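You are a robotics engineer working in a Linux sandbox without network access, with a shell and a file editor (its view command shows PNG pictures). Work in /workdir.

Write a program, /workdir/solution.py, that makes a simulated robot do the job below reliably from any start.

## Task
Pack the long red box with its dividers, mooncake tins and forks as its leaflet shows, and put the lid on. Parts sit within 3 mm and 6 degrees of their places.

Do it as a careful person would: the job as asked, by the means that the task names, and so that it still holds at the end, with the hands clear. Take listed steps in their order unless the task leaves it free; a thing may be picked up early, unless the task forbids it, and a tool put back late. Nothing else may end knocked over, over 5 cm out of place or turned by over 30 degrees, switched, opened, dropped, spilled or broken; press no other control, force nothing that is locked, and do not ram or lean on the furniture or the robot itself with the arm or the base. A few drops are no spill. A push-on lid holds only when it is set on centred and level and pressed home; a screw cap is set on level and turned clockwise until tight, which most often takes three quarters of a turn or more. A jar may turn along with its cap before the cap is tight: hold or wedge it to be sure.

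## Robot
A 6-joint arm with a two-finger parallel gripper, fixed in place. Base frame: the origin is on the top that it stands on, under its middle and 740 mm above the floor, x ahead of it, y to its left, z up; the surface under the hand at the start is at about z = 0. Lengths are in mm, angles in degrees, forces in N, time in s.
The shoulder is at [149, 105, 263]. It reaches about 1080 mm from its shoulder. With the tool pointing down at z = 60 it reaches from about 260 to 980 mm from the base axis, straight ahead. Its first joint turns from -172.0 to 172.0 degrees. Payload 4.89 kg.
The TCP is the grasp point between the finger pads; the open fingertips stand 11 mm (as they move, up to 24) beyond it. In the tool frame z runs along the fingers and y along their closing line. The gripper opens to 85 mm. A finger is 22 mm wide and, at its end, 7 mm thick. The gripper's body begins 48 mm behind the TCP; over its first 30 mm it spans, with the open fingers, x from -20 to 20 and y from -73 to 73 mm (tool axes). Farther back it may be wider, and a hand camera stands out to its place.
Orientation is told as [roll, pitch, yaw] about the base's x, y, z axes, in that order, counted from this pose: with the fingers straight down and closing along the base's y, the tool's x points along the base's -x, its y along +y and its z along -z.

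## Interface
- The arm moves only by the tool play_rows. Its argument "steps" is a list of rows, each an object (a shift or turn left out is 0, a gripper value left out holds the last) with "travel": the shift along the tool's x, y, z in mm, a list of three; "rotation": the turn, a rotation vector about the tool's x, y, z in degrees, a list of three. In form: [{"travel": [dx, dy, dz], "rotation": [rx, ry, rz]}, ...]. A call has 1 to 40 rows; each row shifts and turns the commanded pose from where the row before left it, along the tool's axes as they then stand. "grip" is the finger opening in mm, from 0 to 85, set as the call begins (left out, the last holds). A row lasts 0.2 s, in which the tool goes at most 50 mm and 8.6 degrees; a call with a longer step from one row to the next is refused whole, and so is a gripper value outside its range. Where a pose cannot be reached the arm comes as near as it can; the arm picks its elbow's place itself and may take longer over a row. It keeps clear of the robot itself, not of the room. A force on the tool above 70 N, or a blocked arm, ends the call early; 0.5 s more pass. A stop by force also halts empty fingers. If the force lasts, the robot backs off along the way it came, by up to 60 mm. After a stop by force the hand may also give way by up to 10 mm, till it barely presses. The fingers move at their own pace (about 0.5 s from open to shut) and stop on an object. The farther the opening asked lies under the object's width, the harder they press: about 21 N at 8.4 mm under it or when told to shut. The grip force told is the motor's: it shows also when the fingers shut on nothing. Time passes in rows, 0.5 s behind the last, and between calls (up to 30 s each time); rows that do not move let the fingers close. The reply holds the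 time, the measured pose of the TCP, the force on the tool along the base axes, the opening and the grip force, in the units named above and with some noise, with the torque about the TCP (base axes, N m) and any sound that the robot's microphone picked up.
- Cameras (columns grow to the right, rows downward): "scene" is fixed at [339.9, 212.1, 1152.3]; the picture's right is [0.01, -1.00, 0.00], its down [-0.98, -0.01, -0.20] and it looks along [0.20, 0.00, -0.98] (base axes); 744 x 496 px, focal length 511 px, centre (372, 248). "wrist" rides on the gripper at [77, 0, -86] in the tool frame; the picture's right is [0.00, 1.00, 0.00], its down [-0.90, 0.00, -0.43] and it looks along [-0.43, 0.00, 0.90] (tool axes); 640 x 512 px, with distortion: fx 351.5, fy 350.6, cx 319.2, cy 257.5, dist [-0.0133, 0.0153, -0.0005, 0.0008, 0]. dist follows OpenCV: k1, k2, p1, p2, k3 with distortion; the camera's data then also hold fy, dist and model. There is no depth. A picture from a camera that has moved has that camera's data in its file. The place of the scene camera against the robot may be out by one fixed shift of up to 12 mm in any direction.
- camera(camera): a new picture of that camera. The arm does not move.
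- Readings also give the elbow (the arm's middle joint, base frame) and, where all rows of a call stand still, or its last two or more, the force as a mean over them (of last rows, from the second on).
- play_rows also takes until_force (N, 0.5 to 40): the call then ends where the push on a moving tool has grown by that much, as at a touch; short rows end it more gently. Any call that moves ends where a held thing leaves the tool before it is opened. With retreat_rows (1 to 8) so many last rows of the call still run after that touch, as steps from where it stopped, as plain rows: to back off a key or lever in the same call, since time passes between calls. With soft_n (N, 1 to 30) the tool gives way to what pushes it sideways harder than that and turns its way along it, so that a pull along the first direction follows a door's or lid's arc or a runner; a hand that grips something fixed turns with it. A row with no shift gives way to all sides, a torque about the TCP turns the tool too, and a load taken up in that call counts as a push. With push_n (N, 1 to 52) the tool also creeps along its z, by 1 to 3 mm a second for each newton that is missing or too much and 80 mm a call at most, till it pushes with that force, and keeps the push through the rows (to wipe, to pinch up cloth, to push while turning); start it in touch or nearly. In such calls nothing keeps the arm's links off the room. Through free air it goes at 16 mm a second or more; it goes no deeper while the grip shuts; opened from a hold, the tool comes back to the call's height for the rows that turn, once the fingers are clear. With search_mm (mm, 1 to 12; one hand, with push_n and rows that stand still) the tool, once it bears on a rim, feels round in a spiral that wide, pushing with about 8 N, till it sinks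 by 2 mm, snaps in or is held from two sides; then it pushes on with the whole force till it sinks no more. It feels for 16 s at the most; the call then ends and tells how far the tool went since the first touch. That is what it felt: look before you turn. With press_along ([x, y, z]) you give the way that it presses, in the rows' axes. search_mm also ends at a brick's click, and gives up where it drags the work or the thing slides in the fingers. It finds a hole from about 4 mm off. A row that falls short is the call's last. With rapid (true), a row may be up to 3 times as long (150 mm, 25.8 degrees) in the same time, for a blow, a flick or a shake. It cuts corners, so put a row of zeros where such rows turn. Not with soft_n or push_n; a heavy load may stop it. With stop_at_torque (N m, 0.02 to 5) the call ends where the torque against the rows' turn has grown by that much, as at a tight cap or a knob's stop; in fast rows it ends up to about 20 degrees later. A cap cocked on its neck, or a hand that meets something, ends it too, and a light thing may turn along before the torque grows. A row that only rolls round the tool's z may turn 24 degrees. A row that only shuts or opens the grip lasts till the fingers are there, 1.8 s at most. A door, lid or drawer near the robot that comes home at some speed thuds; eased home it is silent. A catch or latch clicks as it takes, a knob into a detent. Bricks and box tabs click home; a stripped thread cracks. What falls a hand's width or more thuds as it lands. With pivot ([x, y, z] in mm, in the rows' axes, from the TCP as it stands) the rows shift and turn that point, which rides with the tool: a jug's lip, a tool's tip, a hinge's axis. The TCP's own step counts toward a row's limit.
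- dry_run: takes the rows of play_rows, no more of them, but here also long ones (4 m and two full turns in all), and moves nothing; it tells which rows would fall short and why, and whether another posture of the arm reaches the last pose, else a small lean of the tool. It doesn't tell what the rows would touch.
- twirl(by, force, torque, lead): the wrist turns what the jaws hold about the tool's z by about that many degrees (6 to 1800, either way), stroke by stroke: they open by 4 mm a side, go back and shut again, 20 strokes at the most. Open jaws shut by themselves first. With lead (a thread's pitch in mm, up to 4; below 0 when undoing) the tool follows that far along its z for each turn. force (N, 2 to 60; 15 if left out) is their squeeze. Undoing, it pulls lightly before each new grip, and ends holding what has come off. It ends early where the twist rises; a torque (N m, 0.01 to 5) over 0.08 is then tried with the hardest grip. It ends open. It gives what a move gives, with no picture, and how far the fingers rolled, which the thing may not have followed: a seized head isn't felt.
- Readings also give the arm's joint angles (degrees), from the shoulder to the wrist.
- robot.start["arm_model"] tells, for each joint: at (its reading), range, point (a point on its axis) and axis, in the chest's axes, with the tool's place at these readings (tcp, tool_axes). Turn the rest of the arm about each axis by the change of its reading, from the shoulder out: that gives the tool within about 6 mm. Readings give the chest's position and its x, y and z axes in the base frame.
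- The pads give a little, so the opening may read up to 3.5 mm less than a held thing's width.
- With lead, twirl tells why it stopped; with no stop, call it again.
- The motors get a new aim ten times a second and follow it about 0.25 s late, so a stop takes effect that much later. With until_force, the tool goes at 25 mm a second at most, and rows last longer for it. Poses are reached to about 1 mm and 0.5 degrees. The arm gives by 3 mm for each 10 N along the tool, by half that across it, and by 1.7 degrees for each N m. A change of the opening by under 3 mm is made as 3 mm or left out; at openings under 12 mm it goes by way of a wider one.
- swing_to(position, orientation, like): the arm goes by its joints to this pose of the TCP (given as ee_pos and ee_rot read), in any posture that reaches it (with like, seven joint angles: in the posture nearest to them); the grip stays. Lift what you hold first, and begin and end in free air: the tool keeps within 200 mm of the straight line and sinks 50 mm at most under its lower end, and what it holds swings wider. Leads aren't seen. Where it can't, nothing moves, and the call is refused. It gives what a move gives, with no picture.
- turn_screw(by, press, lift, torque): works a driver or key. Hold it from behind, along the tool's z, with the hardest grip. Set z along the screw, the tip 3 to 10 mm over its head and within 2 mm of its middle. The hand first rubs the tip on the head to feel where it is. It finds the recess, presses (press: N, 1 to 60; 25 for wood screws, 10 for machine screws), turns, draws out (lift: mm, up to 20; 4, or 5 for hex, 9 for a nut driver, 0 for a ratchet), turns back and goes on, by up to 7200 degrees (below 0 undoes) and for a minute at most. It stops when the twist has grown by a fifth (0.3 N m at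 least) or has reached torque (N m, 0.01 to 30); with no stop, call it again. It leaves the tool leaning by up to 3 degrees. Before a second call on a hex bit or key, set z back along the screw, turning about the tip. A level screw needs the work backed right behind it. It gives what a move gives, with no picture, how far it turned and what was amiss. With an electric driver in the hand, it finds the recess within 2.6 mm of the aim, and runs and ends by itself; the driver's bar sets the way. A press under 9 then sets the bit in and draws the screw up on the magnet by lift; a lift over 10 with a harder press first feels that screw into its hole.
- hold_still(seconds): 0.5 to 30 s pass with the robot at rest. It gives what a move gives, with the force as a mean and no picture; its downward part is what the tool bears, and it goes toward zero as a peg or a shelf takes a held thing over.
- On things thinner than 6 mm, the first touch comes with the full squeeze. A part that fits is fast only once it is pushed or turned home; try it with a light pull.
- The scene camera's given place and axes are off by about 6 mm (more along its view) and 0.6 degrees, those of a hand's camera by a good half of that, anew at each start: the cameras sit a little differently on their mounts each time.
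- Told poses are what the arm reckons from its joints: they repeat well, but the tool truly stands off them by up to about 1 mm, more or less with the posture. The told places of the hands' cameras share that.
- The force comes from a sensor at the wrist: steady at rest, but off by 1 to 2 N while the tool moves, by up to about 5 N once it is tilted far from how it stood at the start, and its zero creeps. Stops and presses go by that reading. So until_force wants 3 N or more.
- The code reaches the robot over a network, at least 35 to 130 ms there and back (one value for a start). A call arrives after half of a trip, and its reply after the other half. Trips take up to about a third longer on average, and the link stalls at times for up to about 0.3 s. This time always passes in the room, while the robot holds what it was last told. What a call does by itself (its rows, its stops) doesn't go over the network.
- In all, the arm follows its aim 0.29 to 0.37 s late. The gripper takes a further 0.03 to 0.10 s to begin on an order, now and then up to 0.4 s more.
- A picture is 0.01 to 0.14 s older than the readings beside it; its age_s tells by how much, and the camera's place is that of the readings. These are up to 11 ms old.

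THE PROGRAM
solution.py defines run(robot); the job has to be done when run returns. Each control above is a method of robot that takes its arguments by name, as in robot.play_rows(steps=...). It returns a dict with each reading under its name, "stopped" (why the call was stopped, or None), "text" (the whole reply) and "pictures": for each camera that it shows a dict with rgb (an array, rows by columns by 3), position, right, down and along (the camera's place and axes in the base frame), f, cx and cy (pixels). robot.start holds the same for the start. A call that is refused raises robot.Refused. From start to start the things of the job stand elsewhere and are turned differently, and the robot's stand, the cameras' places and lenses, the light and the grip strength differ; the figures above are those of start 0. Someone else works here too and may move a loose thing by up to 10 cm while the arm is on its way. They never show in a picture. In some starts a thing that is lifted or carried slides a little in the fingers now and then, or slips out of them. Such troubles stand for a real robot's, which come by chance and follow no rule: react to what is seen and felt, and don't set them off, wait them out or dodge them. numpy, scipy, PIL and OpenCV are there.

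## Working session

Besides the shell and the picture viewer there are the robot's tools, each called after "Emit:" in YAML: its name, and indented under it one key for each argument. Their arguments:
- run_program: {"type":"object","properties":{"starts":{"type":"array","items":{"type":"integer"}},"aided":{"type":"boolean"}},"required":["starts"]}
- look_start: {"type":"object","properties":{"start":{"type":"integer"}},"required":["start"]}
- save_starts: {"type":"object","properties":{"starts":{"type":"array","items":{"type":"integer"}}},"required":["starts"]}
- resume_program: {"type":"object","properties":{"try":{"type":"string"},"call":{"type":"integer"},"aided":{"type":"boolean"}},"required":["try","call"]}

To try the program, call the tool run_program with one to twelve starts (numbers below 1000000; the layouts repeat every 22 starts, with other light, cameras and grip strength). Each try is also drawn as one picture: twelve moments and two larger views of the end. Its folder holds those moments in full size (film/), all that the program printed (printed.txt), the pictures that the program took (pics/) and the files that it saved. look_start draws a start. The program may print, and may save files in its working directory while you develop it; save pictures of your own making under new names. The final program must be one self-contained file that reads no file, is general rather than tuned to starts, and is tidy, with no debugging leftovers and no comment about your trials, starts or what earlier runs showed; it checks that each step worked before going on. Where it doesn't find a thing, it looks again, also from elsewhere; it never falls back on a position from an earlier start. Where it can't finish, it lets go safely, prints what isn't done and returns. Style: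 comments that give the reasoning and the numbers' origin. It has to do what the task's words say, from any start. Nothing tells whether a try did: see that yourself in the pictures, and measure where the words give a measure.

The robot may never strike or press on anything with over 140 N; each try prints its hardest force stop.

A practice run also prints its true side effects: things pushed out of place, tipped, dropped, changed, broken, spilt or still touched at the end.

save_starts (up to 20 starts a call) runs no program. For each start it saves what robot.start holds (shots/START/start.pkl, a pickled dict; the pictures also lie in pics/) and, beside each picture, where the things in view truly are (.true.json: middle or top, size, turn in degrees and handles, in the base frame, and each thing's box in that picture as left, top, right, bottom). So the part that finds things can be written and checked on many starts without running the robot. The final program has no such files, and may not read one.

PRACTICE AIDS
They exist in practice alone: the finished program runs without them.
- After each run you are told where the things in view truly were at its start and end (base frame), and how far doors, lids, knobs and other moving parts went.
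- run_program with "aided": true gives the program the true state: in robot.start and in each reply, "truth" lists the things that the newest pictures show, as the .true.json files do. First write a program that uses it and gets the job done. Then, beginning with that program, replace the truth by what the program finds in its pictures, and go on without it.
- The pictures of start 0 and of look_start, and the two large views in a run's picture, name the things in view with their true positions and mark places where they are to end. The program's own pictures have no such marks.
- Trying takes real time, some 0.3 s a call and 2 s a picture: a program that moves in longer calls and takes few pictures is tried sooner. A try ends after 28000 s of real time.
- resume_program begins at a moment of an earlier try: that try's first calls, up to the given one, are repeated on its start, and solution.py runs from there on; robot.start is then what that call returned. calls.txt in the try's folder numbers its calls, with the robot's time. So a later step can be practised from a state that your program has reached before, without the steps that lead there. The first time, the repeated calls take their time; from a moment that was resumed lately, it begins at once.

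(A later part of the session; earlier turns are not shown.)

```bash
cd /workdir/dev; cat p1_core.py
```

```text
"""Pack the mooncake gift box as its leaflet shows, and put the lid on.

The leaflet's steps: long divider, three short dividers, gold and red tins,
blue and green tins, fork carton, lid.  Every part goes through one cycle:
look at it from close by, grip it, measure how it sits in the fingers, measure
the box, lower the part under a force guard, let go, and measure where it
stands.  A part that is not in its place goes through the cycle again.

Lengths are in mm, angles in degrees, forces in N.  Poses are 4 x 4 matrices in
the robot's base frame, where the table top is z = 0.  A thing's own frame lies
in the middle of its underside, with x along its length or its lettering.
"""
import contextlib
import itertools

import cv2
import numpy as np
from scipy.ndimage import gaussian_filter1d, minimum_filter1d
from scipy.sparse.csgraph import connected_components
from scipy.spatial import ConvexHull, cKDTree
from scipy.spatial.transform import Rotation


class Trouble(Exception):
    """A step did not work; the caller looks again and retries."""


# --------------------------------------------------------------------------
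# Poses
# --------------------------------------------------------------------------

inv = np.linalg.inv
norm = np.linalg.norm


def pose(x=0.0, y=0.0, z=0.0, yaw=0.0, pitch=0.0, roll=0.0):
    result = np.eye(4)
    result[:3, :3] = Rotation.from_euler('xyz', [roll, pitch, yaw], degrees=True).as_matrix()
    result[:3, 3] = x, y, z
    return result


# The tool with its fingers straight down, closing along y.
DOWN = pose(pitch=180)


def apply(frame, points):
    return np.asarray(points, float) @ frame[:3, :3].T + frame[:3, 3]


def shifted(frame, x=0.0, y=0.0, z=0.0):
    """The frame moved along the base axes."""
    result = frame.copy()
    result[..., :3, 3] += x, y, z
    return result


def wrap(angle):
    return (angle + 180) % 360 - 180


def yaw_of(frame):
    return np.degrees(np.arctan2(frame[1, 0], frame[0, 0]))


def tilt_of(frame):
    return np.degrees(np.arccos(np.clip(frame[2, 2], -1, 1)))


def gap(a, b):
    """Distance and angle between two poses."""
    turn = Rotation.from_matrix(a[:3, :3].T @ b[:3, :3]).magnitude()
    return norm(a[:3, 3] - b[:3, 3]), np.degrees(turn)


def line(a, b, step):
    """Poses from a (left out) to b, at most step mm and step / 6 degrees apart."""
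    distance, angle = gap(a, b)
    count = max(1, int(np.ceil(max(distance, 6 * angle) / step)))
    share = np.arange(1, count + 1)[:, None] / count
    turn = Rotation.from_matrix(a[:3, :3].T @ b[:3, :3]).as_rotvec()
    poses = np.tile(np.eye(4), (count, 1, 1))
    poses[:, :3, :3] = a[:3, :3] @ Rotation.from_rotvec(share * turn).as_matrix()
    poses[:, :3, 3] = a[:3, 3] + share * (b[:3, 3] - a[:3, 3])
    return poses


# --------------------------------------------------------------------------
# The arm's geometry
# --------------------------------------------------------------------------

class Kinematics:
    """Closed-form kinematics of the arm in the posture that it starts in.

    Shoulder, elbow and first wrist joint turn about parallel axes, so they form
    a planar chain; the hand hangs at a fixed offset to the left of that plane.
    """

    # The arm meets itself once the elbow is bent by 160 degrees (dry_run), and
    # below 12 degrees it is so nearly stretched that small steps swing it widely.
    ELBOW = (12, 156)
    MAST = np.array([-85, -169])    # the axis of the robot's own mast

    def __init__(self, start):
        model = start['arm_model']
        point = np.array(model['point']) + start['chest position']
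        left, across = np.array(model['axis'][1]), np.array(model['axis'][5])
        wrist = point[5] + across * ((point[6] - point[5]) @ across)

        def in_plane(a, b):
            return norm(np.cross(point[b] - point[a], left))

        self.origin = point[0]
        self.upper, self.fore = in_plane(1, 3), in_plane(3, 4)
        self.link = norm(wrist - point[5])
        self.offset = (wrist - point[0]) @ left
        self.hand = norm(np.array(model['tcp']) + start['chest position'] - wrist)
        self.limits = np.delete(np.array(model['range']), 2, axis=0) + [3, -3]
        self.limits[2] = self.ELBOW

    @staticmethod
    def plane(q1):
        """Unit vectors ahead in the arm's plane and to the left of it."""
        cos, sin = np.cos(q1), np.sin(q1)
        return np.stack([cos, sin, 0 * q1], -1), np.stack([-sin, cos, 0 * q1], -1)

    def joints(self, tools):
        """Joint angles for an array of tool poses; NaN where out of reach."""
        axis_x, axis_z = tools[:, :3, 0], tools[:, :3, 2]
        wrist = tools[:, :3, 3] - self.hand * axis_z - self.origin
        with np.errstate(invalid='ignore'):
            q1 = (np.arctan2(wrist[:, 1], wrist[:, 0])
                  - np.arcsin(self.offset / norm(wrist[:, :2], axis=1)))
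            ahead, left = self.plane(q1)
            link = np.cross(axis_z, left)
            link /= norm(link, axis=1)[:, None]
            end = wrist - self.link * link
            reach, rise = (end * ahead).sum(1), end[:, 2]
            q3 = np.arccos((reach ** 2 + rise ** 2 - self.upper ** 2 - self.fore ** 2)
                           / (2 * self.upper * self.fore))
            q2 = np.arctan2(reach, rise) - np.arctan2(self.fore * np.sin(q3),
                                                      self.upper + self.fore * np.cos(q3))
            q4 = q2 + q3 + np.arctan2(link[:, 2], (link * ahead).sum(1))
            q5 = np.arccos((axis_z * left).sum(1))
            q6 = np.arctan2(-(axis_x * np.cross(axis_z, link)).sum(1), -(axis_x * link).sum(1))
            q = np.degrees(np.stack([q1, q2, q3, q4, q5, q6], 1))
            # 90 mm keeps the wrist housing in front of the base column.
            good = ((q >= self.limits[:, 0]) & (q <= self.limits[:, 1])).all(1) & (reach > 90)
        q[~good | self.meets_mast(q)] = np.nan
        return q

    def meets_mast(self, q):
        """The distances are where dry_run refuses; the forearm is thickest at its ends."""
        elbow, end, _, left = self.chain(q)
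        share = np.linspace(0, 1, 11)
        forearm = elbow[:, None, :2] + share[:, None] * (end - elbow)[:, None, :2]
        least = np.interp(share, (0.2, 0.3, 0.6, 0.7), (87, 70, 70, 94))
        return ((norm(forearm - self.MAST, axis=2) < least).any(1)
                | (norm((elbow + 60 * left)[:, :2] - self.MAST, axis=1) < 112))

    def chain(self, q):
        """Elbow, forearm's end, wrist link's direction and the plane's left."""
        q = np.radians(q)
        ahead, left = self.plane(q[:, 0])

        def along(angle):
            return ahead * np.sin(angle)[:, None] + np.outer(np.cos(angle), [0, 0, 1])

        elbow = self.origin + self.upper * along(q[:, 1])
        end = elbow + self.fore * along(q[:, 1] + q[:, 2])
        return elbow, end, along(np.pi / 2 + q[:, 1] + q[:, 2] - q[:, 3]), left

    def tools(self, q):
        """Tool poses for an array of joint angles."""
        _, end, link, left = self.chain(q)
        q5, q6 = np.radians(q[:, 4:5]), np.radians(q[:, 5:6])
        axis_z = left * np.cos(q5) + np.cross(left, link) * np.sin(q5)
        axis_x = -link * np.cos(q6) - np.cross(axis_z, link) * np.sin(q6)
        tcp = end + self.offset * left + self.link * link + self.hand * axis_z
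        poses = np.tile(np.eye(4), (len(q), 1, 1))
        poses[:, :3] = np.stack([axis_x, np.cross(axis_z, axis_x), axis_z, tcp], 2)
        return poses

    def radius(self, point):
        return norm(np.asarray(point)[:2] - self.origin[:2])


def fingertip(opening):
    """How far the fingertips stand beyond the TCP.

    Each finger swings on a 57.5 mm link, which gives the 11 mm told for the
    open hand and the 24 mm at which shut fingers touch the table.
    """
    return np.sqrt(57.5 ** 2 - (opening / 2 - 5.5) ** 2) - 33


def hand_spheres(opening):
    """The hand as spheres (x, y, z, radius) in the tool frame.

    The fingers are traced closely, as they work next to other things.  The
    rest is measured in scene pictures and has about 5 mm to spare.
    """
    half, tip = opening / 2, fingertip(opening)
    knee = np.array([56 + opening * 0.07, -64 - opening * 0.28])
    knuckle = np.array([half + 25, tip - 51])
    outline = [(half + 1, tip - 1, 1), (half + 6, tip - 1, 1), (half + 6, tip - 9, 4),
               (half + 8, tip - 19, 6), (half + 10, tip - 30, 6), (half + 15, tip - 41, 8),
               (*knuckle, 9), (*(knuckle + knee) / 2, 9), (*knee, 10)]
    fingers = [(x * (11 - min(radius, 4)), side * y, z, radius)
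               for y, z, radius in outline for side in (-1, 1) for x in (-1, 0, 1)]
    body = [(0, 0, z, 44) for z in (-100, -135, -170, -205)]
    return np.array(fingers + body + [(0, 0, -242, 58), (83, 0, -97, 27), (55, 0, -108, 16),
                                      (-44, 0, -100, 32)], float)


class Solid:
    """An obstacle: a block, or a cylinder about its z, that stands on its frame."""

    def __init__(self, frame, size, is_round=False):
        self.into = inv(frame)
        self.half = np.array(size, float) / 2
        self.is_round = is_round

    def distance(self, points):
        local = np.abs(apply(self.into, points) - [0, 0, self.half[2]])
        if self.is_round:
            out = np.stack([norm(local[..., :2], axis=-1), local[..., 2]], -1) - self.half[1:]
        else:
            out = local - self.half
        return norm(np.maximum(out, 0), axis=-1) + np.minimum(out.max(-1), 0)

    def hides(self, eye, points):
        """Which points lie behind the solid's block, or within a millimetre of that."""
        middle = np.array([0, 0, self.half[2]])
        return is_blocked(apply(self.into, eye) - middle, apply(self.into, points) - middle,
                          -self.half - 1, self.half + 1)[1]


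# The table, and the robot's own plate, base column and mast as the pictures show them.
FIXED_SOLIDS = [Solid(pose(z=-100), (4000, 4000, 100)),
                Solid(pose(21, -40.5, 68), (262, 355, 34)),
                Solid(pose(60, 0, 100), (160, 160, 240), True),
                Solid(pose(*Kinematics.MAST, 100), (90, 90, 1200), True)]


def clearance(kin, tools, opening, solids, load=None):
    """Least distance from the arm, hand and load to the solids, for each tool pose.

    It is minus infinity for a pose out of reach.  load holds points of a carried
    thing in the tool frame.
    """
    q = kin.joints(tools)
    reachable = ~np.isnan(q[:, 0])
    result = np.full(len(tools), -np.inf)
    if not reachable.any():
        return result
    tools = tools[reachable]
    spheres = hand_spheres(opening)
    if load is not None:
        spheres = np.vstack([spheres, np.column_stack([load, np.zeros(len(load))])])
    hand = spheres[:, :3] @ tools[:, :3, :3].transpose(0, 2, 1) + tools[:, None, :3, 3]
    elbow, end, _, left = kin.chain(q[reachable])
    # The forearm and the two wrist housings are about 45 mm in radius; 58 leaves a margin.
    links = np.stack([end + (elbow - end) * share for share in (0, 0.2, 0.4, 0.6, 0.8)]
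                     + [end + left * side for side in (-20, 65, kin.offset)], 1)
    least = np.min([(solid.distance(hand) - spheres[:, 3]).min(1)
                    for solid in FIXED_SOLIDS + solids], 0)
    for solid in FIXED_SOLIDS[:1] + solids:
        least = np.minimum(least, solid.distance(links).min(1) - 58)
    # The upper arm (radius 62) runs beside the plane, on the same side as the hand.
    upper = (elbow - kin.origin)[:, None]
    away = hand - (kin.origin + kin.offset * left)[:, None]
    share = np.clip((away * upper).sum(2, keepdims=True) / kin.upper ** 2, 0, 1)
    own = (norm(away - share * upper, axis=2) - spheres[:, 3]).min(1) - 62
    result[reachable] = np.minimum(least, own)
    return result


# --------------------------------------------------------------------------
# Moving
# --------------------------------------------------------------------------

class Arm:
    """Moves the tool.  Rows always start from the measured pose, so errors don't add up."""

    FAST = 45           # mm a row; the limits are 50 mm and 8.6 degrees
    TOUCH = 6.0         # N; the moving sensor's noise reaches 4 N
    MARGIN = 12         # mm kept from everything while travelling
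    LOOSE = 67          # just over the lid's knob, which is the tallest of the job's things

    def __init__(self, robot):
        self.robot = robot
        self.kin = Kinematics(robot.start)
        self.read(robot.start)

    def read(self, reply):
        self.reply = reply
        self.tool = pose(*reply['ee_pos'], *reply['ee_rot'][::-1]) @ DOWN
        self.opening = reply['opening']
        self.force = np.array(reply.get('mean force', reply['wrist_force']))

    def play(self, poses, rest=2, **options):
        """Runs through the poses and rests; tells whether the call was stopped early.

        Two still rows let the lagging arm settle, which pictures need.
        """
        rows, last = [], self.tool
        for target in poses:
            step = inv(last) @ target
            rows.append({'travel': step[:3, 3].tolist(),
                         'rotation': Rotation.from_matrix(step[:3, :3]).as_rotvec(degrees=True).tolist()})
            last = target
        rows += [{'travel': [0, 0, 0]}] * rest
        for first in range(0, len(rows), 40):
            self.read(self.robot.play_rows(steps=rows[first:first + 40], **options))
            if self.reply['stopped']:
                return True
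        return False

    def grip(self, opening):
        self.play([], rest=3, grip=float(opening))

    def move(self, goal, step=15):
        """A straight move through free air."""
        if self.play(line(self.tool, goal, step)) or gap(self.tool, goal)[0] > 6:
            raise Trouble(f"a move ended early: {self.reply['stopped'] or 'out of reach'}")

    def settle(self, goal):
        """Moves to the goal and takes out the millimetre that a move may miss by."""
        for _ in range(4):
            distance, angle = gap(self.tool, goal)
            if distance < 0.3 and angle < 0.17:
                break
            self.move(goal, 10)

    def feel(self, goal, step, limit=TOUCH):
        """Moves straight until something pushes back; tells whether it got to the goal.

        The force stop also trips on noise.  That happens anywhere, whereas a real
        obstacle stops the tool twice at the same place.
        """
        stopped_at = None
        while self.play(line(self.tool, goal, step), until_force=limit):
            if 'as much as was asked' not in self.reply['stopped']:
                raise Trouble(f"a guarded move ended: {self.reply['stopped']}")
            if gap(self.tool, goal)[0] < 2.5:
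                break
            if stopped_at is not None and gap(self.tool, stopped_at)[0] < 1.5:
                return False
            stopped_at = self.tool
        return True

    def raised(self, tool, height):
        """The pose lifted to that height, and drawn in or out as far as reach requires."""
        out = tool[:2, 3] - self.kin.origin[:2]
        lift = max(0, height - tool[2, 3])
        for share in (0, 0.3, -0.3, 0.7, -0.7, 1.2):
            lifted = shifted(tool, *(-share * lift * out / norm(out)), lift)
            if not np.isnan(self.kin.joints(lifted[None])).any():
                return lifted
        return None

    def crossing(self, a, b, bow):
        """Poses from a to b, turned as the joints would, which avoids the wrist's end stops.

        With bow 0 the TCP goes straight; with 1 it follows the joints' arc round the base.
        """
        ends = self.kin.joints(np.array([a, b]))
        count = max(1, int(gap(a, b)[0] / self.FAST))
        while True:
            share = np.linspace(0, 1, count + 1)[:, None]
            poses = self.kin.tools(ends[0] + share * (ends[1] - ends[0]))
            straight = a[:3, 3] + share * (b[:3, 3] - a[:3, 3])
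            poses[:, :3, 3] = straight + [bow, bow, 0] * (poses[:, :3, 3] - straight)
            longest = (np.array([gap(p, n) for p, n in zip(poses, poses[1:])]) / [self.FAST, 8]).max()
            if longest <= 1:
                return poses[1:]
            count = int(count * longest) + 1

    def arch(self, start, goal, room, lowest):
        """The lowest clear way up, across and down, or None; room gives the poses' clearance."""
        # Where an end lies closer to something than the margin, the way only must not get worse.
        need = np.minimum(room(np.array([start, goal])) - 1, self.MARGIN)
        lowest = max(min(start[2, 3], goal[2, 3]), lowest)
        for height in np.arange(lowest, max(520, lowest + 90), 15):
            a, b = self.raised(start, height), self.raised(goal, height)
            if a is None or b is None:
                continue
            up, down = line(start, a, 25), line(b, goal, 25)
            if room(up).min() < need[0] or room(down).min() < need[1]:
                continue
            # Only a short crossing may be as tight as its ends.
            least = max(need.min(), 1) if gap(a, b)[0] < 60 else self.MARGIN
            for bow in (0, 0.5, 1):
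                across = self.crossing(a, b, bow)
                between = np.concatenate([line(p, n, 15) for p, n in zip([a, *across], across)])
                if room(between).min() >= least:
                    # Each leg's last pose is repeated, as the lagging arm would cut the corner.
                    legs = (start, up), (a, across), (b, down)
                    return [p for first, leg in legs if max(gap(first, leg[-1])) > 0.05 or len(leg) > 1
                            for p in (*leg, leg[-1])]
        return None

    def sidestep(self, room):
        """A level step to where there is most room above: out from under the robot's plate, say."""
        need = min(room(self.tool[None])[0] - 1, self.MARGIN)

        def worth(end):
            if room(line(self.tool, end, 5)).min() < need:
                return -np.inf
            above = room(line(end, shifted(end, z=80), 10)).min()
            return min(above, 2 * self.MARGIN) - 0.05 * gap(self.tool, end)[0]

        return max([self.tool] + [shifted(self.tool, *apply(pose(yaw=bearing), (length, 0, 0)))
                                  for length in (25, 50, 100) for bearing in range(0, 360, 30)], key=worth)

    def route(self, goal, solids, load=None):
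        """A clear way to the goal, or None.  Low is best: what slips out then has least way to fall."""
        def room(poses):
            return clearance(self.kin, poses, max(self.opening, 0), solids, load)

        if room(goal[None])[0] < -2:
            return None
        # A loose thing may have been moved unseen, so the way passes over the tallest of them.
        hang = self.tool[2, 3] - apply(self.tool, [(0, 0, 24)] if load is None else load)[:, 2].min()
        way = self.arch(self.tool, goal, room, self.LOOSE + hang)
        if way is None:
            aside = self.sidestep(room)
            way = self.arch(aside, goal, room, self.LOOSE + hang)
            return way and [*line(self.tool, aside, 10), aside, *way]
        return way

    def travel(self, goal, solids, load=None):
        way = self.route(goal, solids, load)
        if way is None:
            raise Trouble('there is no clear way for the arm')
        if self.play(way, rest=1) or gap(self.tool, goal)[0] > 10:
            raise Trouble(f"a move ended early: {self.reply['stopped'] or 'out of reach'}")
```

```bash
cd /workdir/dev; cat p2_vision.py
```

```text
# --------------------------------------------------------------------------
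# Pictures
# --------------------------------------------------------------------------

# The table's wood, which is the background of every thing.
WOOD = np.float32([190, 158, 115])


def twist(step):
    """The pose for a small shift (mm) and turn (rotation vector, degrees)."""
    result = pose(*step[:3])
    result[:3, :3] = Rotation.from_rotvec(step[3:], degrees=True).as_matrix()
    return result


def blur(image, sigma):
    return cv2.GaussianBlur(image, (0, 0), sigma)


def hues(rgb):
    """Shares of red and blue, which shadows hardly change, and a little of the brightness."""
    total = rgb.sum(-1) + 30
    return np.stack([(rgb[..., 0] + 10) / total, 2 * (rgb[..., 2] + 10) / total,
                     0.12 * np.log(total)], -1)


def is_blocked(eye, points, low, high):
    """Which lines of sight through the points cross a block, and which do so before the point."""
    with np.errstate(divide='ignore', invalid='ignore'):
        a, b = (low - eye) / (points - eye), (high - eye) / (points - eye)
    enter, leave = np.minimum(a, b).max(-1), np.maximum(a, b).min(-1)
    return enter < leave, (enter < leave) & (enter < 1) & (leave > 0)


class View:
    """A picture without lens distortion.  Its fourth channel is 1 where the room is seen."""

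    def __init__(self, picture, mount=np.eye(4)):
        self.told = pose(*picture['position'])
        axes = np.column_stack([picture['right'], picture['down'], picture['along']])
        self.told[:3, :3] = Rotation.from_matrix(axes).as_matrix()
        self.camera = self.told @ mount
        self.focal = picture['f']
        self.lens = np.array([[self.focal, 0, picture['cx']],
                              [0, picture.get('fy', self.focal), picture['cy']], [0, 0, 1]])
        rgb = picture['rgb'].astype(np.float32)
        maps = cv2.initUndistortRectifyMap(self.lens, np.array(picture.get('dist', [0.0] * 5)), None,
                                           self.lens, rgb.shape[1::-1], cv2.CV_32FC1)
        self.image = cv2.remap(np.dstack([rgb, np.ones_like(rgb[..., 0])]), *maps, cv2.INTER_CUBIC)
        np.clip(self.image, 0, 255, out=self.image)

    @property
    def eye(self):
        return self.camera[:3, 3]

    def pixels(self, points):
        local = apply(inv(self.camera), points) @ self.lens.T
        return (local[..., :2] / np.maximum(local[..., 2:], 1)).astype(np.float32)

    def pixel_size(self, points):
        return norm(points - self.eye, axis=-1) / self.focal

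    def hide(self, points, margin=3):
        """Masks what a convex thing covers."""
        mask = np.zeros(self.image.shape[:2], np.uint8)
        hull = cv2.convexHull(np.round(self.pixels(points)).astype(np.int32))
        cv2.fillConvexPoly(mask, hull, 1)
        cv2.polylines(mask, [hull], True, 1, 2 * margin)
        self.image[..., 3] *= 1 - mask

    def hide_hand(self, tool, opening):
        """Masks the fingers and the palm; their outlines are traced in wrist pictures."""
        half, tip = opening / 2, fingertip(opening)
        pad = [(11, half, tip), (11, half + 7, tip), (11, half, tip - 38), (11, half + 14, tip - 22),
               (11, half + 20, tip - 42)]
        links = [(19, half + 2, tip - 42), (19, half + 34, tip - 42), (19, 5, -66), (19, 75, -80)]
        for side in (-1, 1):
            for outline in (pad, links):
                self.hide(apply(tool, [(x * face, y * side, z)
                                       for x, y, z in outline for face in (-1, 1)]))
        self.hide(apply(tool, list(itertools.product((-30, 32), (-40, 40), (-64, -80)))))

    def at(self, points):
        """Colours at a table of points, and whether they are seen."""
        values = cv2.remap(self.image, self.pixels(points), None, cv2.INTER_LINEAR)
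        return values[..., :3], values[..., 3] > 0.95

    def plan(self, frame, count, step):
        """The frame's xy plane as seen from above: (2 * count + 1) samples each way."""
        finer = int(np.clip(np.ceil(step / self.pixel_size(frame[:3, 3])), 1, 4))
        size = 2 * np.array(count) + 1
        first = -np.array(count) * step - step * (1 - 1 / finer) / 2
        grid = [[step / finer, 0, first[0]], [0, step / finer, first[1]], [0, 0, 1]]
        warp = self.lens @ (inv(self.camera) @ frame)[:3, [0, 1, 3]] @ grid
        values = cv2.warpPerspective(self.image, warp, tuple(size * finer),
                                     flags=cv2.INTER_LINEAR | cv2.WARP_INVERSE_MAP)
        values = cv2.resize(values, tuple(size), interpolation=cv2.INTER_AREA)
        return values[..., :3], values[..., 3] > 0.95


# --------------------------------------------------------------------------
# What the things look like.  All sizes are measured in rectified close-ups.
# --------------------------------------------------------------------------

# Spreads of x, y, z, roll, pitch and yaw round a first guess.
FIXED = 1e-3
STANDING = 20, 20, FIXED, FIXED, FIXED, 10      # it stands on a known level
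RESTING = 10, 10, 5, 5, 5, 10                   # it may also have caught on something


def strokes(text, x=0.0):
    """Polylines from 'x,y x,y ...; x,y ...', moved along x."""
    return [np.array([pair.split(',') for pair in part.split()], float) + [x, 0]
            for part in text.split(';')]


def scallops(radius, x=0.0):
    """The mooncake outline of twelve arcs; radius is that of their tips."""
    angle = np.radians(np.arange(0, 360.1, 2.5))
    length = radius * (0.9 + 0.1 * np.abs(np.cos(6 * angle)))
    return np.column_stack([x + length * np.cos(angle), length * np.sin(angle)])


def rectangle(x, y):
    return np.array([(x, y), (-x, y), (-x, -y), (x, -y), (x, y)], float)


def relief(image, seen, fine, coarse):
    """Local contrast alone, so that glare and shadow drop out; the widths are in samples."""
    mask = np.float32(seen)

    def mean(values, width):
        return blur(values * mask, width) / np.maximum(blur(mask, width), 1e-3)

    band = mean(image, fine) - mean(image, coarse)
    # Less than 2 % of the ink's contrast is noise.
    return mask * band / np.sqrt(mean(band ** 2, 2 * coarse) + 0.02 ** 2)


class Pattern:
    """A template for searching a level plane; features turns a plan view into its like."""

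    def __init__(self, template, features, level, step):
        self.template, self.features, self.level, self.step = template, features, level, step

    def spot(self, view, frame, radius, yaws, most=1):
        """The likeliest places round the frame, as (likeness, frame), the best first."""
        shape = self.template.shape[1::-1]
        corner = np.array(shape) // 2
        count = int(radius / self.step + norm(corner))
        plan = self.features(*view.plan(frame @ pose(z=self.level), (count, count), self.step))
        hits = []
        for yaw in yaws:
            turned = cv2.warpAffine(plan, cv2.getRotationMatrix2D((count, count), yaw, 1),
                                    plan.shape[:2], borderMode=cv2.BORDER_REPLICATE)
            # Likeness is 1 for the same pattern at the same contrast, so faint ones don't count.
            spread = (cv2.blur(turned ** 2, shape) - cv2.blur(turned, shape) ** 2
                      + self.template.var((0, 1)))[corner[1]:-corner[1], corner[0]:-corner[0]]
            likeness = (cv2.matchTemplate(turned, self.template, cv2.TM_CCOEFF)
                        * 2 / (np.atleast_3d(spread).sum(2) * np.prod(shape)))
            x, y = np.meshgrid(*[np.arange(c - count, count - c + 1) * self.step for c in corner])
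            likeness[np.hypot(x, y) > radius] = -1
            for _ in range(most):
                _, best, _, (column, row) = cv2.minMaxLoc(likeness)
                cv2.circle(likeness, (column, row), int(corner[1]), -1, -1)
                hits.append((best, frame @ pose(yaw=yaw) @ pose(x[row, column], y[row, column])))
        kept = []
        for hit in sorted(hits, key=lambda hit: -hit[0]):
            if len(kept) < most and not any(
                    (np.abs(inv(other) @ hit[1])[:2, 3] < corner * self.step).all() for _, other in kept):
                kept.append(hit)
        return kept


class Kind:
    """A kind of thing: its size and colour, and how it is searched for."""

    is_round = False
    STILL_THERE = 0.55      # where a thing is expected, a match that glare has halved will do

    def __init__(self, name, size, colour):
        self.name, self.size, self.colour = name, np.array(size, float), np.float32(colour)

    def __str__(self):
        return self.name

    def places(self, step, margin):
        """A grid in the thing's xy plane, out to a margin round it."""
        count = np.ceil((self.size[:2] / 2 + margin) / step)
        return np.dstack(np.meshgrid(*[np.arange(-n, n + 1) * step for n in count]))

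    def covers(self, places, margin=0.0):
        if self.is_round:
            return norm(places[..., :2], axis=-1) < self.size[0] / 2 + margin
        return (np.abs(places[..., :2]) < self.size[:2] / 2 + margin).all(-1)

    def spot(self, view, centre, radius, most):
        """Candidates within a radius of the centre and on its level, as (likeness, frame)."""
        return self.pattern.spot(view, pose(*centre), radius, self.yaws, most)

    def corners(self):
        if self.is_round:
            angle = np.radians(np.arange(0, 360, 30))
            outline = np.column_stack([np.cos(angle), np.sin(angle)]) * self.size[:2] / 2
        else:
            outline = rectangle(*self.size[:2] / 2)[:4]
        return np.array([(x, y, z) for x, y in outline for z in (0, self.size[2])])

    def solid(self, frame):
        return Solid(frame, self.size, self.is_round)


class Printed(Kind):
    """A thing that is measured by the print on its top."""

    GOOD = 0.65             # correlation with the print; other things stay under 0.55
    yaws = range(0, 360, 6)
    turns = [turn + nudge for turn in (0, 180) for nudge in range(-9, 10, 3)]

    def __init__(self, name, size, colour, ink, lines, detail, bare=0):
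        """lines holds (width, polylines); detail is the step at which the print is sampled;
        bare is the radius of a middle part that is left out."""
        super().__init__(name, size, colour)
        self.contrast, self.lines, self.detail = np.float32(ink) - self.colour, lines, detail
        places = self.places(detail, 0)
        self.print = self.inked(places)
        self.face = self.covers(places, -1.2) & (norm(places, axis=-1) >= bare)
        self.points = np.dstack([places, np.full(self.face.shape, self.size[2])])
        places = self.places(2.5 * detail, -2)
        self.pattern = Pattern(relief(self.inked(places), self.covers(places), 1.2, 3),
                               lambda rgb, seen: relief(self.inkiness(rgb), seen, 0.8, 3),
                               self.size[2], 2.5 * detail)

    def inked(self, places):
        """How much ink each place bears; drawn eight times as fine, for true line widths."""
        step = (places[0, 1, 0] - places[0, 0, 0]) / 8
        canvas = np.zeros(np.array(places.shape[:2]) * 8, np.uint8)
        for width, polylines in self.lines:
            curves = [np.int32(np.round((curve - places[0, 0]) / step + 3.5)) for curve in polylines]
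            cv2.polylines(canvas, curves, False, 1, max(1, round(width / step) - 1))
        return cv2.resize(np.float32(canvas), places.shape[1::-1], interpolation=cv2.INTER_AREA)

    def inkiness(self, rgb):
        return rgb @ self.contrast / (self.contrast @ self.contrast)

    def evidence(self, view, frame, reach, screens=()):
        """Compares the picture with the print, both blurred to match the reach (pixels)."""
        top = frame @ pose(z=self.size[2])
        rgb, seen = view.plan(top, np.array(self.face.shape[::-1]) // 2, self.detail)
        seen &= self.face
        if seen.sum() < 0.15 * self.face.sum():
            return NO_EVIDENCE
        pixel = view.pixel_size(top[:3, 3]) / self.detail
        sigma = max(0.4 * reach * pixel, 0.7)
        found = relief(self.inkiness(rgb), seen, sigma, sigma + 5)
        wanted = relief(blur(self.print, pixel), seen, sigma, sigma + 5)
        seen = cv2.erode(np.uint8(seen), None) > 0
        slope = np.dstack(np.gradient((found + wanted) / 2, self.detail)[::-1])[seen]
        points, found, wanted = self.points[seen], found[seen], wanted[seen]
        # A point that rises moves across the plan view, away from the camera.
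        ray = points - apply(inv(frame), view.eye)
        normals = np.column_stack([slope, -(slope * ray[:, :2]).sum(1) / ray[:, 2]])
        quality = found @ wanted / (norm(found) * norm(wanted) + 1e-6)
        # Blurred neighbours tell the same, so they share their weight.
        return points, normals / sigma, (wanted - found) / sigma, quality

    def measure(self, view, frame, radius=12):
        """The frame of a level thing near the guess, and the quality of the match."""
        frame = self.pattern.spot(view, frame, radius, self.turns)[0][1]
        return fit(self, [view], frame, reaches=(4, 3, 2, 2))[:2]


class Tin(Printed):
    GOOD = 0.8              # a tin gives 0.85 to 0.99, the ring of another kind up to 0.7
    is_round = True
    yaws = 0, 45, 90, 135
    turns = range(0, 360, 10)

    def __init__(self, name, colour, ink, lettering):
        super().__init__(f'{name} tin', (51, 51, 42), colour, ink,
                         [(2.1, [scallops(21.1)]), (1.6, strokes(lettering))], 0.5)

    def has_hue(self, view, frame):
        """Whether the ground inside the ring has about this tin's hue, which glare leaves as it is."""
        ground = np.pad(scallops(16.5), ((0, 0), (0, 1)), constant_values=self.size[2])
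        tint = np.median(view.at(apply(frame, [ground]))[0][0], 0)
        return tint.std() > 3 and np.corrcoef(tint, self.colour)[0, 1] > 0.5

    def spot(self, view, centre, radius, most):
        return [(likeness, frame) for likeness, frame in super().spot(view, centre, radius, 12)
                if likeness > 0.25 and self.has_hue(view, frame)][:most]

    def measure(self, view, frame, radius=12):
        """The ring fits every 30 degrees and every kind of tin, so the lettering decides."""
        frame = super().measure(view, frame, radius)[0]
        rivals = [(tin, frame @ pose(yaw=turn))
                  for tin in TINS if tin.has_hue(view, frame) for turn in range(0, 360, 30)]
        tin, frame = max(rivals, key=lambda rival: rival[0].evidence(view, rival[1], 1)[3],
                         default=(None, frame))
        return fit(self, [view], frame, reaches=(2, 2))[:2] if tin is self else (frame, 0.0)


class Carton(Printed):
    """Wood grain passes for dark print, so the carton's print is told by its redness."""

    GOOD = 0.76             # the carton gives 0.83 or more, the grain up to 0.65

    def __init__(self, lettering):
        super().__init__('fork carton', (122, 24, 38), (235, 220, 185), (170, 60, 50),
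< truncated lines 312-336 >
...d]]
                half = (high - low) / 2
                # Each sample is averaged along its edge and stays off the corners.
                span = min(1.5, half[axis] / 5)
                last = half[axis] - 3 * span
                for s in np.linspace(-last, last, max(5, int(last / 2))):
                    edges.append([(low + high) / 2 + half * (a + b) + s * along,
                                  along * span, a, b, [number] * 3])
        self.points, self.along, self.side_a, self.side_b, owner = np.array(edges).transpose(1, 0, 2)
        self.owner = owner[:, 0]

    def evidence(self, view, frame, reach, screens=()):
        """Looks for the outline within the reach (pixels); screens are solids that may hide it."""
        eye = apply(inv(frame), view.eye)
        ray = self.points - eye
        keep = (ray * self.side_a).sum(1) * (ray * self.side_b).sum(1) < 0
        for number, (low, high) in enumerate(self.blocks):
            keep &= (self.owner == number) | ~is_blocked(eye, self.points, low, high)[0]
        for solid in screens:
            keep &= ~solid.hides(view.eye, apply(frame, self.points))
        if not keep.any():
            return NO_EVIDENCE
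        points, along, ray = self.points[keep], self.along[keep], ray[keep]
        normals = np.cross(along, ray)
        outward = np.sign((normals * (self.side_a + self.side_b)[keep]).sum(1))
        normals *= (outward / norm(normals, axis=1))[:, None]
        pixel = (norm(ray, axis=1) / view.focal)[:, None]
        offsets = np.arange(-reach - 2.5, reach + 2.6, 0.25)
        across = points[:, None] + (normals * pixel)[:, None] * offsets[:, None]
        samples = [view.at(apply(frame, across + k * along[:, None])) for k in (-1, -0.5, 0, 0.5, 1)]
        profile = np.mean([rgb @ self.channel for rgb, _ in samples], 0)
        seen = np.all([visible for _, visible in samples], 0)
        fall = -4 * gaussian_filter1d(profile, 3, order=1)
        fall[~minimum_filter1d(seen, 21) | (np.abs(offsets) > reach)] = 0
        # Of two edges the nearer counts for more.
        peak = (fall * (1 - 0.5 * (offsets / reach) ** 2)).argmax(1)
        rows = np.arange(len(peak))
        for _ in range(3):
            peak = np.clip(peak, 1, len(offsets) - 2)
            peak += np.argmax([fall[rows, peak + k] for k in (-1, 0, 1)], 0) - 1
        peak = np.clip(peak, 1, len(offsets) - 2)
        a, b, c = (fall[rows, peak + k] for k in (-1, 0, 1))
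        offset = offsets[peak] + np.clip((a - c) / (a - 2 * b + c - 1e-6) / 8, -0.25, 0.25)
        # Wood grain and noise make slopes of up to 4 grey levels a pixel, less in a shadow.
        light = samples[2][0].mean((1, 2))
        good = (b > np.clip(light / 20, 1.5, 5)) & (a > 0) & (c > 0)
        found, shown = good & (np.abs(offset) < 1), seen[:, len(offsets) // 2]
        quality = found.sum() / max(shown.sum(), 20)
        # The long sides also match a thing that has slid along them; its ends don't.
        ends = minimum_filter1d(seen, 21)[:, len(offsets) // 2] & (np.abs(normals[:, 0]) > 0.6)
        if ends.sum() > 2:
            quality = min(quality, found[ends].mean() + 0.25)
        return points[good], (normals / pixel)[good], offset[good], quality

    def measure(self, view, frame):
        """The frame of a level thing near the guess, and the quality of the match."""
        frame, quality, error = fit(self, [view], frame, (20, 20, self.HEIGHT, FIXED, FIXED, 10))
        # Edges that all run one way leave the place open.
        return frame, quality if error[:2].max() < 0.6 else 0.0


class Box(Plain):
    HEIGHT = 5              # it has to be found before the camera is calibrated
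    yaws = range(0, 180, 6)

    def __init__(self):
        # In this channel the rim is as bright as the inner walls, so only its outer edge shows.
        super().__init__('box', (302, 145, 34), (115, 45, 45), (0.4, -1, 0.3),
                         [[(-151, -72.3, 0), (151, 72.3, 12)], [(-146.1, -67.1, 1), (146.1, 67.1, 34)]])
        inside = self.covers(self.places(5, 12))
        self.pattern = Pattern(hues(np.where(inside[..., None], self.colour, WOOD)),
                               lambda rgb, seen: hues(np.where(seen[..., None], rgb, WOOD)), 22, 5)
        self.filled = Pattern(np.float32(inside), self.unlike_wood, 22, 5)

    @staticmethod
    def unlike_wood(rgb, seen):
        """The light shifts the wood's hue by up to 0.03; the box's lies 0.13 off."""
        unlike = (norm((hues(rgb) - hues(WOOD))[..., :2], axis=2) - 0.03) / 0.05
        return np.float32(np.where(seen, unlike.clip(0, 1), 0.5))

    def spot(self, view, centre, radius, most):
        """An empty box is known by its colour, a filled one only by its shape, which counts for less."""
        shapes = self.filled.spot(view, pose(*centre), radius, self.yaws, most)
        return super().spot(view, centre, radius, most) + [(0.5 * like, frame) for like, frame in shapes]


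def gold_lines(kind, lines, level, step):
    """A pattern of dividers; lines holds the middle (x, y) and the length of each."""
    places = kind.places(step, 14)
    drawn = np.float32(sum((np.abs(places - (x, y)) < (length / 2, 3)).all(-1) for x, y, length in lines))
    return Pattern(relief(drawn, np.ones_like(drawn), 1.2, 4),
                   lambda rgb, seen: relief((rgb[..., 1] - rgb[..., 2]) / 400, seen, 0.8, 4), level, step)


class Divider(Plain):
    yaws = range(0, 180, 2)

    def __init__(self, name, length):
        super().__init__(name, (length, 3, 26), (200, 155, 60), (0, 1, -1))
        self.pattern = gold_lines(self, [(0, 0, length)], 20, 2)


class Holder(Plain):
    """The tray that the dividers stand in; it is known by them."""

    GOOD = 0.62
    yaws = range(0, 360, 3)

    def __init__(self, slots):
        self.slots = [(kind, pose(x, y, 5)) for kind, x, y in slots]
        super().__init__('divider holder', (300, 112, 13), (195, 185, 168), LONG.channel,
                         [apply(slot, kind.blocks[0]).clip((-np.inf, -np.inf, 13)) for kind, slot in self.slots])
        self.pattern = gold_lines(self, [(x, y, kind.size[0]) for kind, x, y in slots], 23, 4)


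# Points on a thing, a direction for each, how far it has to move that way, and the match's quality.
NO_EVIDENCE = np.zeros((0, 3)), np.zeros((0, 3)), np.zeros(0), 0.0

PALE_GOLD = (245, 215, 115)
RED = Tin('red', (200, 35, 30), PALE_GOLD,
          '-11.9,5.4 -1.9,5.4; -10.3,2.6 -3.5,2.6 -3.5,-1.2 -10.3,-1.2 -10.3,2.6; -9.1,-2.2 -8.3,-5.2;'
          '-4.5,-2.2 -5.7,-5.2; -12.5,-6 -1.5,-6; 1.9,5.4 3.7,4; 1.3,1.6 3.1,0.2; 1.5,-6 3.9,-2.2;'
          '8.3,6 8.3,-1.4; 6.1,3.6 4.9,-0.4; 10.5,3.8 12.3,0.2; 11.9,-0.4 9.3,-4.2 4.9,-6.6')
GOLD = Tin('gold', (215, 160, 50), (130, 30, 15),
           '-11.4,5.5 -2,5.5; -7.2,5.5 -8.8,-5.9; -10.8,0.3 -3.6,0.3 -3.6,-5.9; -12.2,-5.9 -1,-5.9;'
           '4.8,6.3 1.4,0.7; 3.2,2.9 3.2,-6.5; 6.6,3.1 11.8,3.1; 5.6,-4.3 12.8,-4.3')
GREEN = Tin('green', (45, 120, 70), PALE_GOLD,
            '-2.1,6.1 -10.3,4.9; -12.1,3.1 -1.5,3.1; -6.9,5.3 -6.9,-0.7; -12.3,-0.9 -6.9,3.1 -1.3,-0.9;'
            '-9.7,-1.5 -3.9,-1.5 -3.9,-6.7 -9.7,-6.7 -9.7,-1.5; -9.7,-4.1 -3.9,-4.1; 6.9,6.3 6.9,-6.5;'
            '1.5,0.3 12.5,0.3; 3.1,4.7 4.9,2.3; 10.9,4.7 8.9,2.3; 1.7,-5.1 6.9,0 12.3,-5.1')
BLUE = Tin('blue', (40, 75, 140), PALE_GOLD,
           '-11.3,4 -3.9,4; -7.3,6.4 -7.3,1.6; -12.5,1.4 -1.5,1.4; -2.7,5.8 -6.9,1 -12.5,-2.8;'
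           '-8.3,-0.6 -8.3,-5.8 -2.3,-6 -2.1,-4.4; -3.5,-1.2 -8.3,-3.2; 1.3,3.4 12.3,3.4;'
           '1.9,-0.4 7.1,-0.4; 4.5,-0.4 4.5,-4.6; 1.3,-5.4 7.5,-3.8; 10.3,6 11.9,4.6;'
           '7.9,6.2 8.7,-0.6 10.5,-4.6 12.1,-6.2 12.5,-4')
TINS = RED, GOLD, GREEN, BLUE

CARTON = Carton(
    '-32.8,2.3 -34.5,3.8 -38,3.8 -40,1.5 -40,-1.5 -38,-3.8 -34.5,-3.8 -32.8,-2.3;'
    '-31,-3.7 -27.7,3.7 -24.4,-3.7; -30,-1.4 -25.4,-1.4;'
    '-21.2,3.7 -21.2,-3.7; -16.2,3.7 -21,-1; -19,0.5 -15.7,-3.7;'
    '-7.1,3.6 -12.4,3.6 -12.4,-3.6 -6.9,-3.6; -12.4,0 -7.5,0;'
    '4.3,3.6 -0.8,3.6 -0.8,-3.7; -0.8,-0.3 4.1,-0.3;'
    '8.6,3.7 11.6,3.7 13.6,1.5 13.6,-1.5 11.6,-3.7 8.6,-3.7 6.6,-1.5 6.6,1.5 8.6,3.7;'
    '16.6,-3.7 16.6,3.6 21,3.6 22.2,1.5 21,-0.4 16.6,-0.4; 20.2,-0.4 22.3,-3.7;'
    '25.4,3.7 25.4,-3.7; 30.4,3.7 25.6,-1; 27.6,0.5 30.9,-3.7;'
    '39.8,2.4 38.5,3.8 35.5,3.8 34.4,2 35.5,0.6 39,-0.4 40.2,-2 39,-3.8 35.5,-3.8 34,-2.4')

LID = Printed('lid', (302, 145, 40), (200, 40, 35), PALE_GOLD, [
    (1.6, [rectangle(143.4, 64.5)]),
    (4.8, [scallops(41.6, -99.2), scallops(41.6, 99.2)]),
    (69.4, strokes('0,0 0,0')),
    (3.8, strokes('-10.8,-14.4 -6.6,-6.9 -6.3,12.9 8.1,12.9 8.1,-12.9 4.8,-13.8; -6.3,4.5 8.1,4.5;'
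                  '-6.3,-3.9 8.1,-3.9', -99.2)
     + strokes('-7.5,14.7 -12.6,4.2; -9.6,8.7 -3,8.7 -5.1,4.5; -8.4,3.6 -8.4,-12 -3,-7.8;'
               '0.6,14.1 2.7,9; 10.5,14.1 8.1,9; -1.5,6.3 13.2,6.3; -2.7,-1.8 14.1,-1.8;'
               '2.7,6.3 2.4,-6.9 -0.9,-14.4; 9.3,6.3 9.3,-14.1', 99.2))], 1.0, bare=28)

BOX = Box()
FLOOR = 6                   # height of the box's floor
PARTITION = 113             # x of the wall between the box's main bay and its fork bay
LONG, SHORT = Divider('long divider', 254), Divider('short divider', 128)
HOLDER = Holder([(LONG, 0, 42), (SHORT, -75, 7), (SHORT, 75, 7), (SHORT, 75, -28)])
# The levels at which things stand in the box and in the holder.
SEATS = {BOX: {**dict.fromkeys((*TINS, CARTON, LONG, SHORT), FLOOR), LID: 12},
         HOLDER: {**dict.fromkeys(TINS, 13), CARTON: 9, LONG: 5, SHORT: 5}}


# --------------------------------------------------------------------------
# Finding and measuring
# --------------------------------------------------------------------------

def levers(points, normals):
    """How far each point moves along its normal for a shift (mm) and turn (degrees)."""
    return np.hstack([normals, np.radians(np.cross(points, normals))])


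def solve(rows, offsets, spread, drift, reach):
    """Least squares that lets outliers go, held near the first guess by its spread.

    Returns the step and its covariance.  Inliers lie within 0.4 pixels.
    """
    stiffness = np.diag((0.4 / np.array(spread, float)) ** 2)
    weights = np.ones(len(offsets))
    for width in np.geomspace(reach, max(0.5, reach / 8), 5):
        system = rows.T @ (rows * weights[:, None]) + stiffness
        step = np.linalg.solve(system, rows.T @ (weights * offsets) - stiffness @ drift)
        weights = 1 / (1 + ((offsets - rows @ step) / width) ** 2) ** 2
    return step, 0.4 ** 2 * inv(system)


def fit(kind, views, frame, spread=STANDING, reaches=(12, 8, 5, 3, 2, 2), screens=(), pivot=None):
    """Moves the frame till the thing matches the views.

    Returns it with the quality of the match, and with the standard deviations
    that are left.  The spread is about the pivot, or about the thing's middle.
    """
    pivot = kind.size * [0, 0, 0.5] if pivot is None else np.array(pivot)
    drift = np.zeros(6)
    for reach in reaches:
        points, normals, offsets, quality = zip(*[kind.evidence(view, frame, reach, screens)
                                                  for view in views])
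        step, covariance = solve(levers(np.vstack(points) - pivot, np.vstack(normals)),
                                 np.concatenate(offsets), spread, drift, reach)
        frame = frame @ pose(*pivot) @ twist(step) @ pose(*-pivot)
        drift += step
    return frame, np.mean(quality), np.sqrt(np.diag(covariance))


def calibrate(views, box):
    """The wrist camera's true pose against the told one, and the box's frame.

    The box is seen from several sides, and only the right mounting makes the
    views agree.  The mounting is off by some 4 mm and 0.4 degrees.
    """
    mount, drift = np.eye(4), np.zeros(12)
    for reach in (14, 10, 6, 3, 2, 2):
        rows, offsets, quality = [], [], []
        for view in views:
            view.camera = view.told @ mount
            points, normals, offset, share = BOX.evidence(view, box, reach)
            seen = inv(view.camera) @ box
            rows.append(np.hstack([levers(points, normals),
                                   -levers(apply(seen, points), normals @ seen[:3, :3].T)]))
            offsets.append(offset)
            quality.append(share)
        step, _ = solve(np.vstack(rows), np.concatenate(offsets), STANDING + (4, 4, 4, 0.4, 0.4, 0.4),
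                        drift, reach)
        box, mount, drift = box @ twist(step[:6]), mount @ twist(step[6:]), drift + step
    for view in views:
        view.camera = view.told @ mount
    return mount, box, min(quality)


def partition_shown(view, box):
    """How clearly the light top edge of the fork bay's partition shows at the box's +x end."""
    x, y = np.meshgrid(PARTITION + np.array([-4, 0, 4]), np.arange(-55, 56, 5))
    rgb, seen = view.at(apply(box, np.dstack([x, y, np.full(x.shape, BOX.size[2])])))
    ridge = rgb[:, 1, 0] - rgb[:, ::2, 0].max(1)
    return np.median(np.where(seen.all(1), ridge, 0))


def stereo(views):
    """Points of the room that neighbouring views agree on, found by sweeping through depth."""
    def grain(view):
        light = np.log(view.image[..., :3].sum(2) + 40)
        # A hidden pixel gets a value that matches nothing.
        return np.where(cv2.erode(view.image[..., 3], np.ones((7, 7))) > 0.95,
                        blur(light, 0.8) - blur(light, 3), 9).astype(np.float32)

    first, own = views[0], grain(views[0])
    others = [(inv(view.camera) @ first.camera, grain(view)) for view in views[1:]]
    # Inverse depths from 1100 mm to 170 mm, one pixel of shift apart.
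    step = 1 / (first.focal * max(norm(seen[:3, 3]) for seen, _ in others))
    nearness = np.arange(1 / 1100, 1 / 170, step)
    costs = np.zeros((len(nearness), *own.shape), np.float32)
    for cost, near in zip(costs, nearness):
        for seen, other in others:
            warp = first.lens @ (seen[:3, :3] + np.outer(seen[:3, 3], [0, 0, near])) @ inv(first.lens)
            moved = cv2.warpPerspective(other, warp, own.shape[::-1], borderValue=9,
                                        flags=cv2.INTER_LINEAR | cv2.WARP_INVERSE_MAP)
            cost += cv2.blur(np.abs(moved - own), (7, 7)) / len(others)
    texture = cv2.blur(np.abs(own), (7, 7))
    row, column = np.nonzero((texture > 0.012) & (texture < 0.4) & (np.abs(own) > 0.7 * texture))
    costs, index = costs[:, row, column], np.arange(len(row))
    best = np.clip(costs.argmin(0), 1, len(nearness) - 2)
    a, b, c = (costs[best + k, index] for k in (-1, 0, 1))
    costs[np.abs(np.arange(len(nearness))[:, None] - best) < 3] = 9
    # A match counts if it is close, and far better than at any other depth.
    sure = (b < 0.5 * texture[row, column]) & (b < 0.55 * costs.min(0)) & (np.maximum(a, c) < 0.5)
    near = nearness[best] + step * np.clip((a - c) / (2 * (np.maximum(a, c) - b) + 1e-9), -1, 1)
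    rays = np.column_stack([column, row, np.ones(len(row))]) @ inv(first.lens).T
    return apply(first.camera, (rays / near[:, None])[sure])
```

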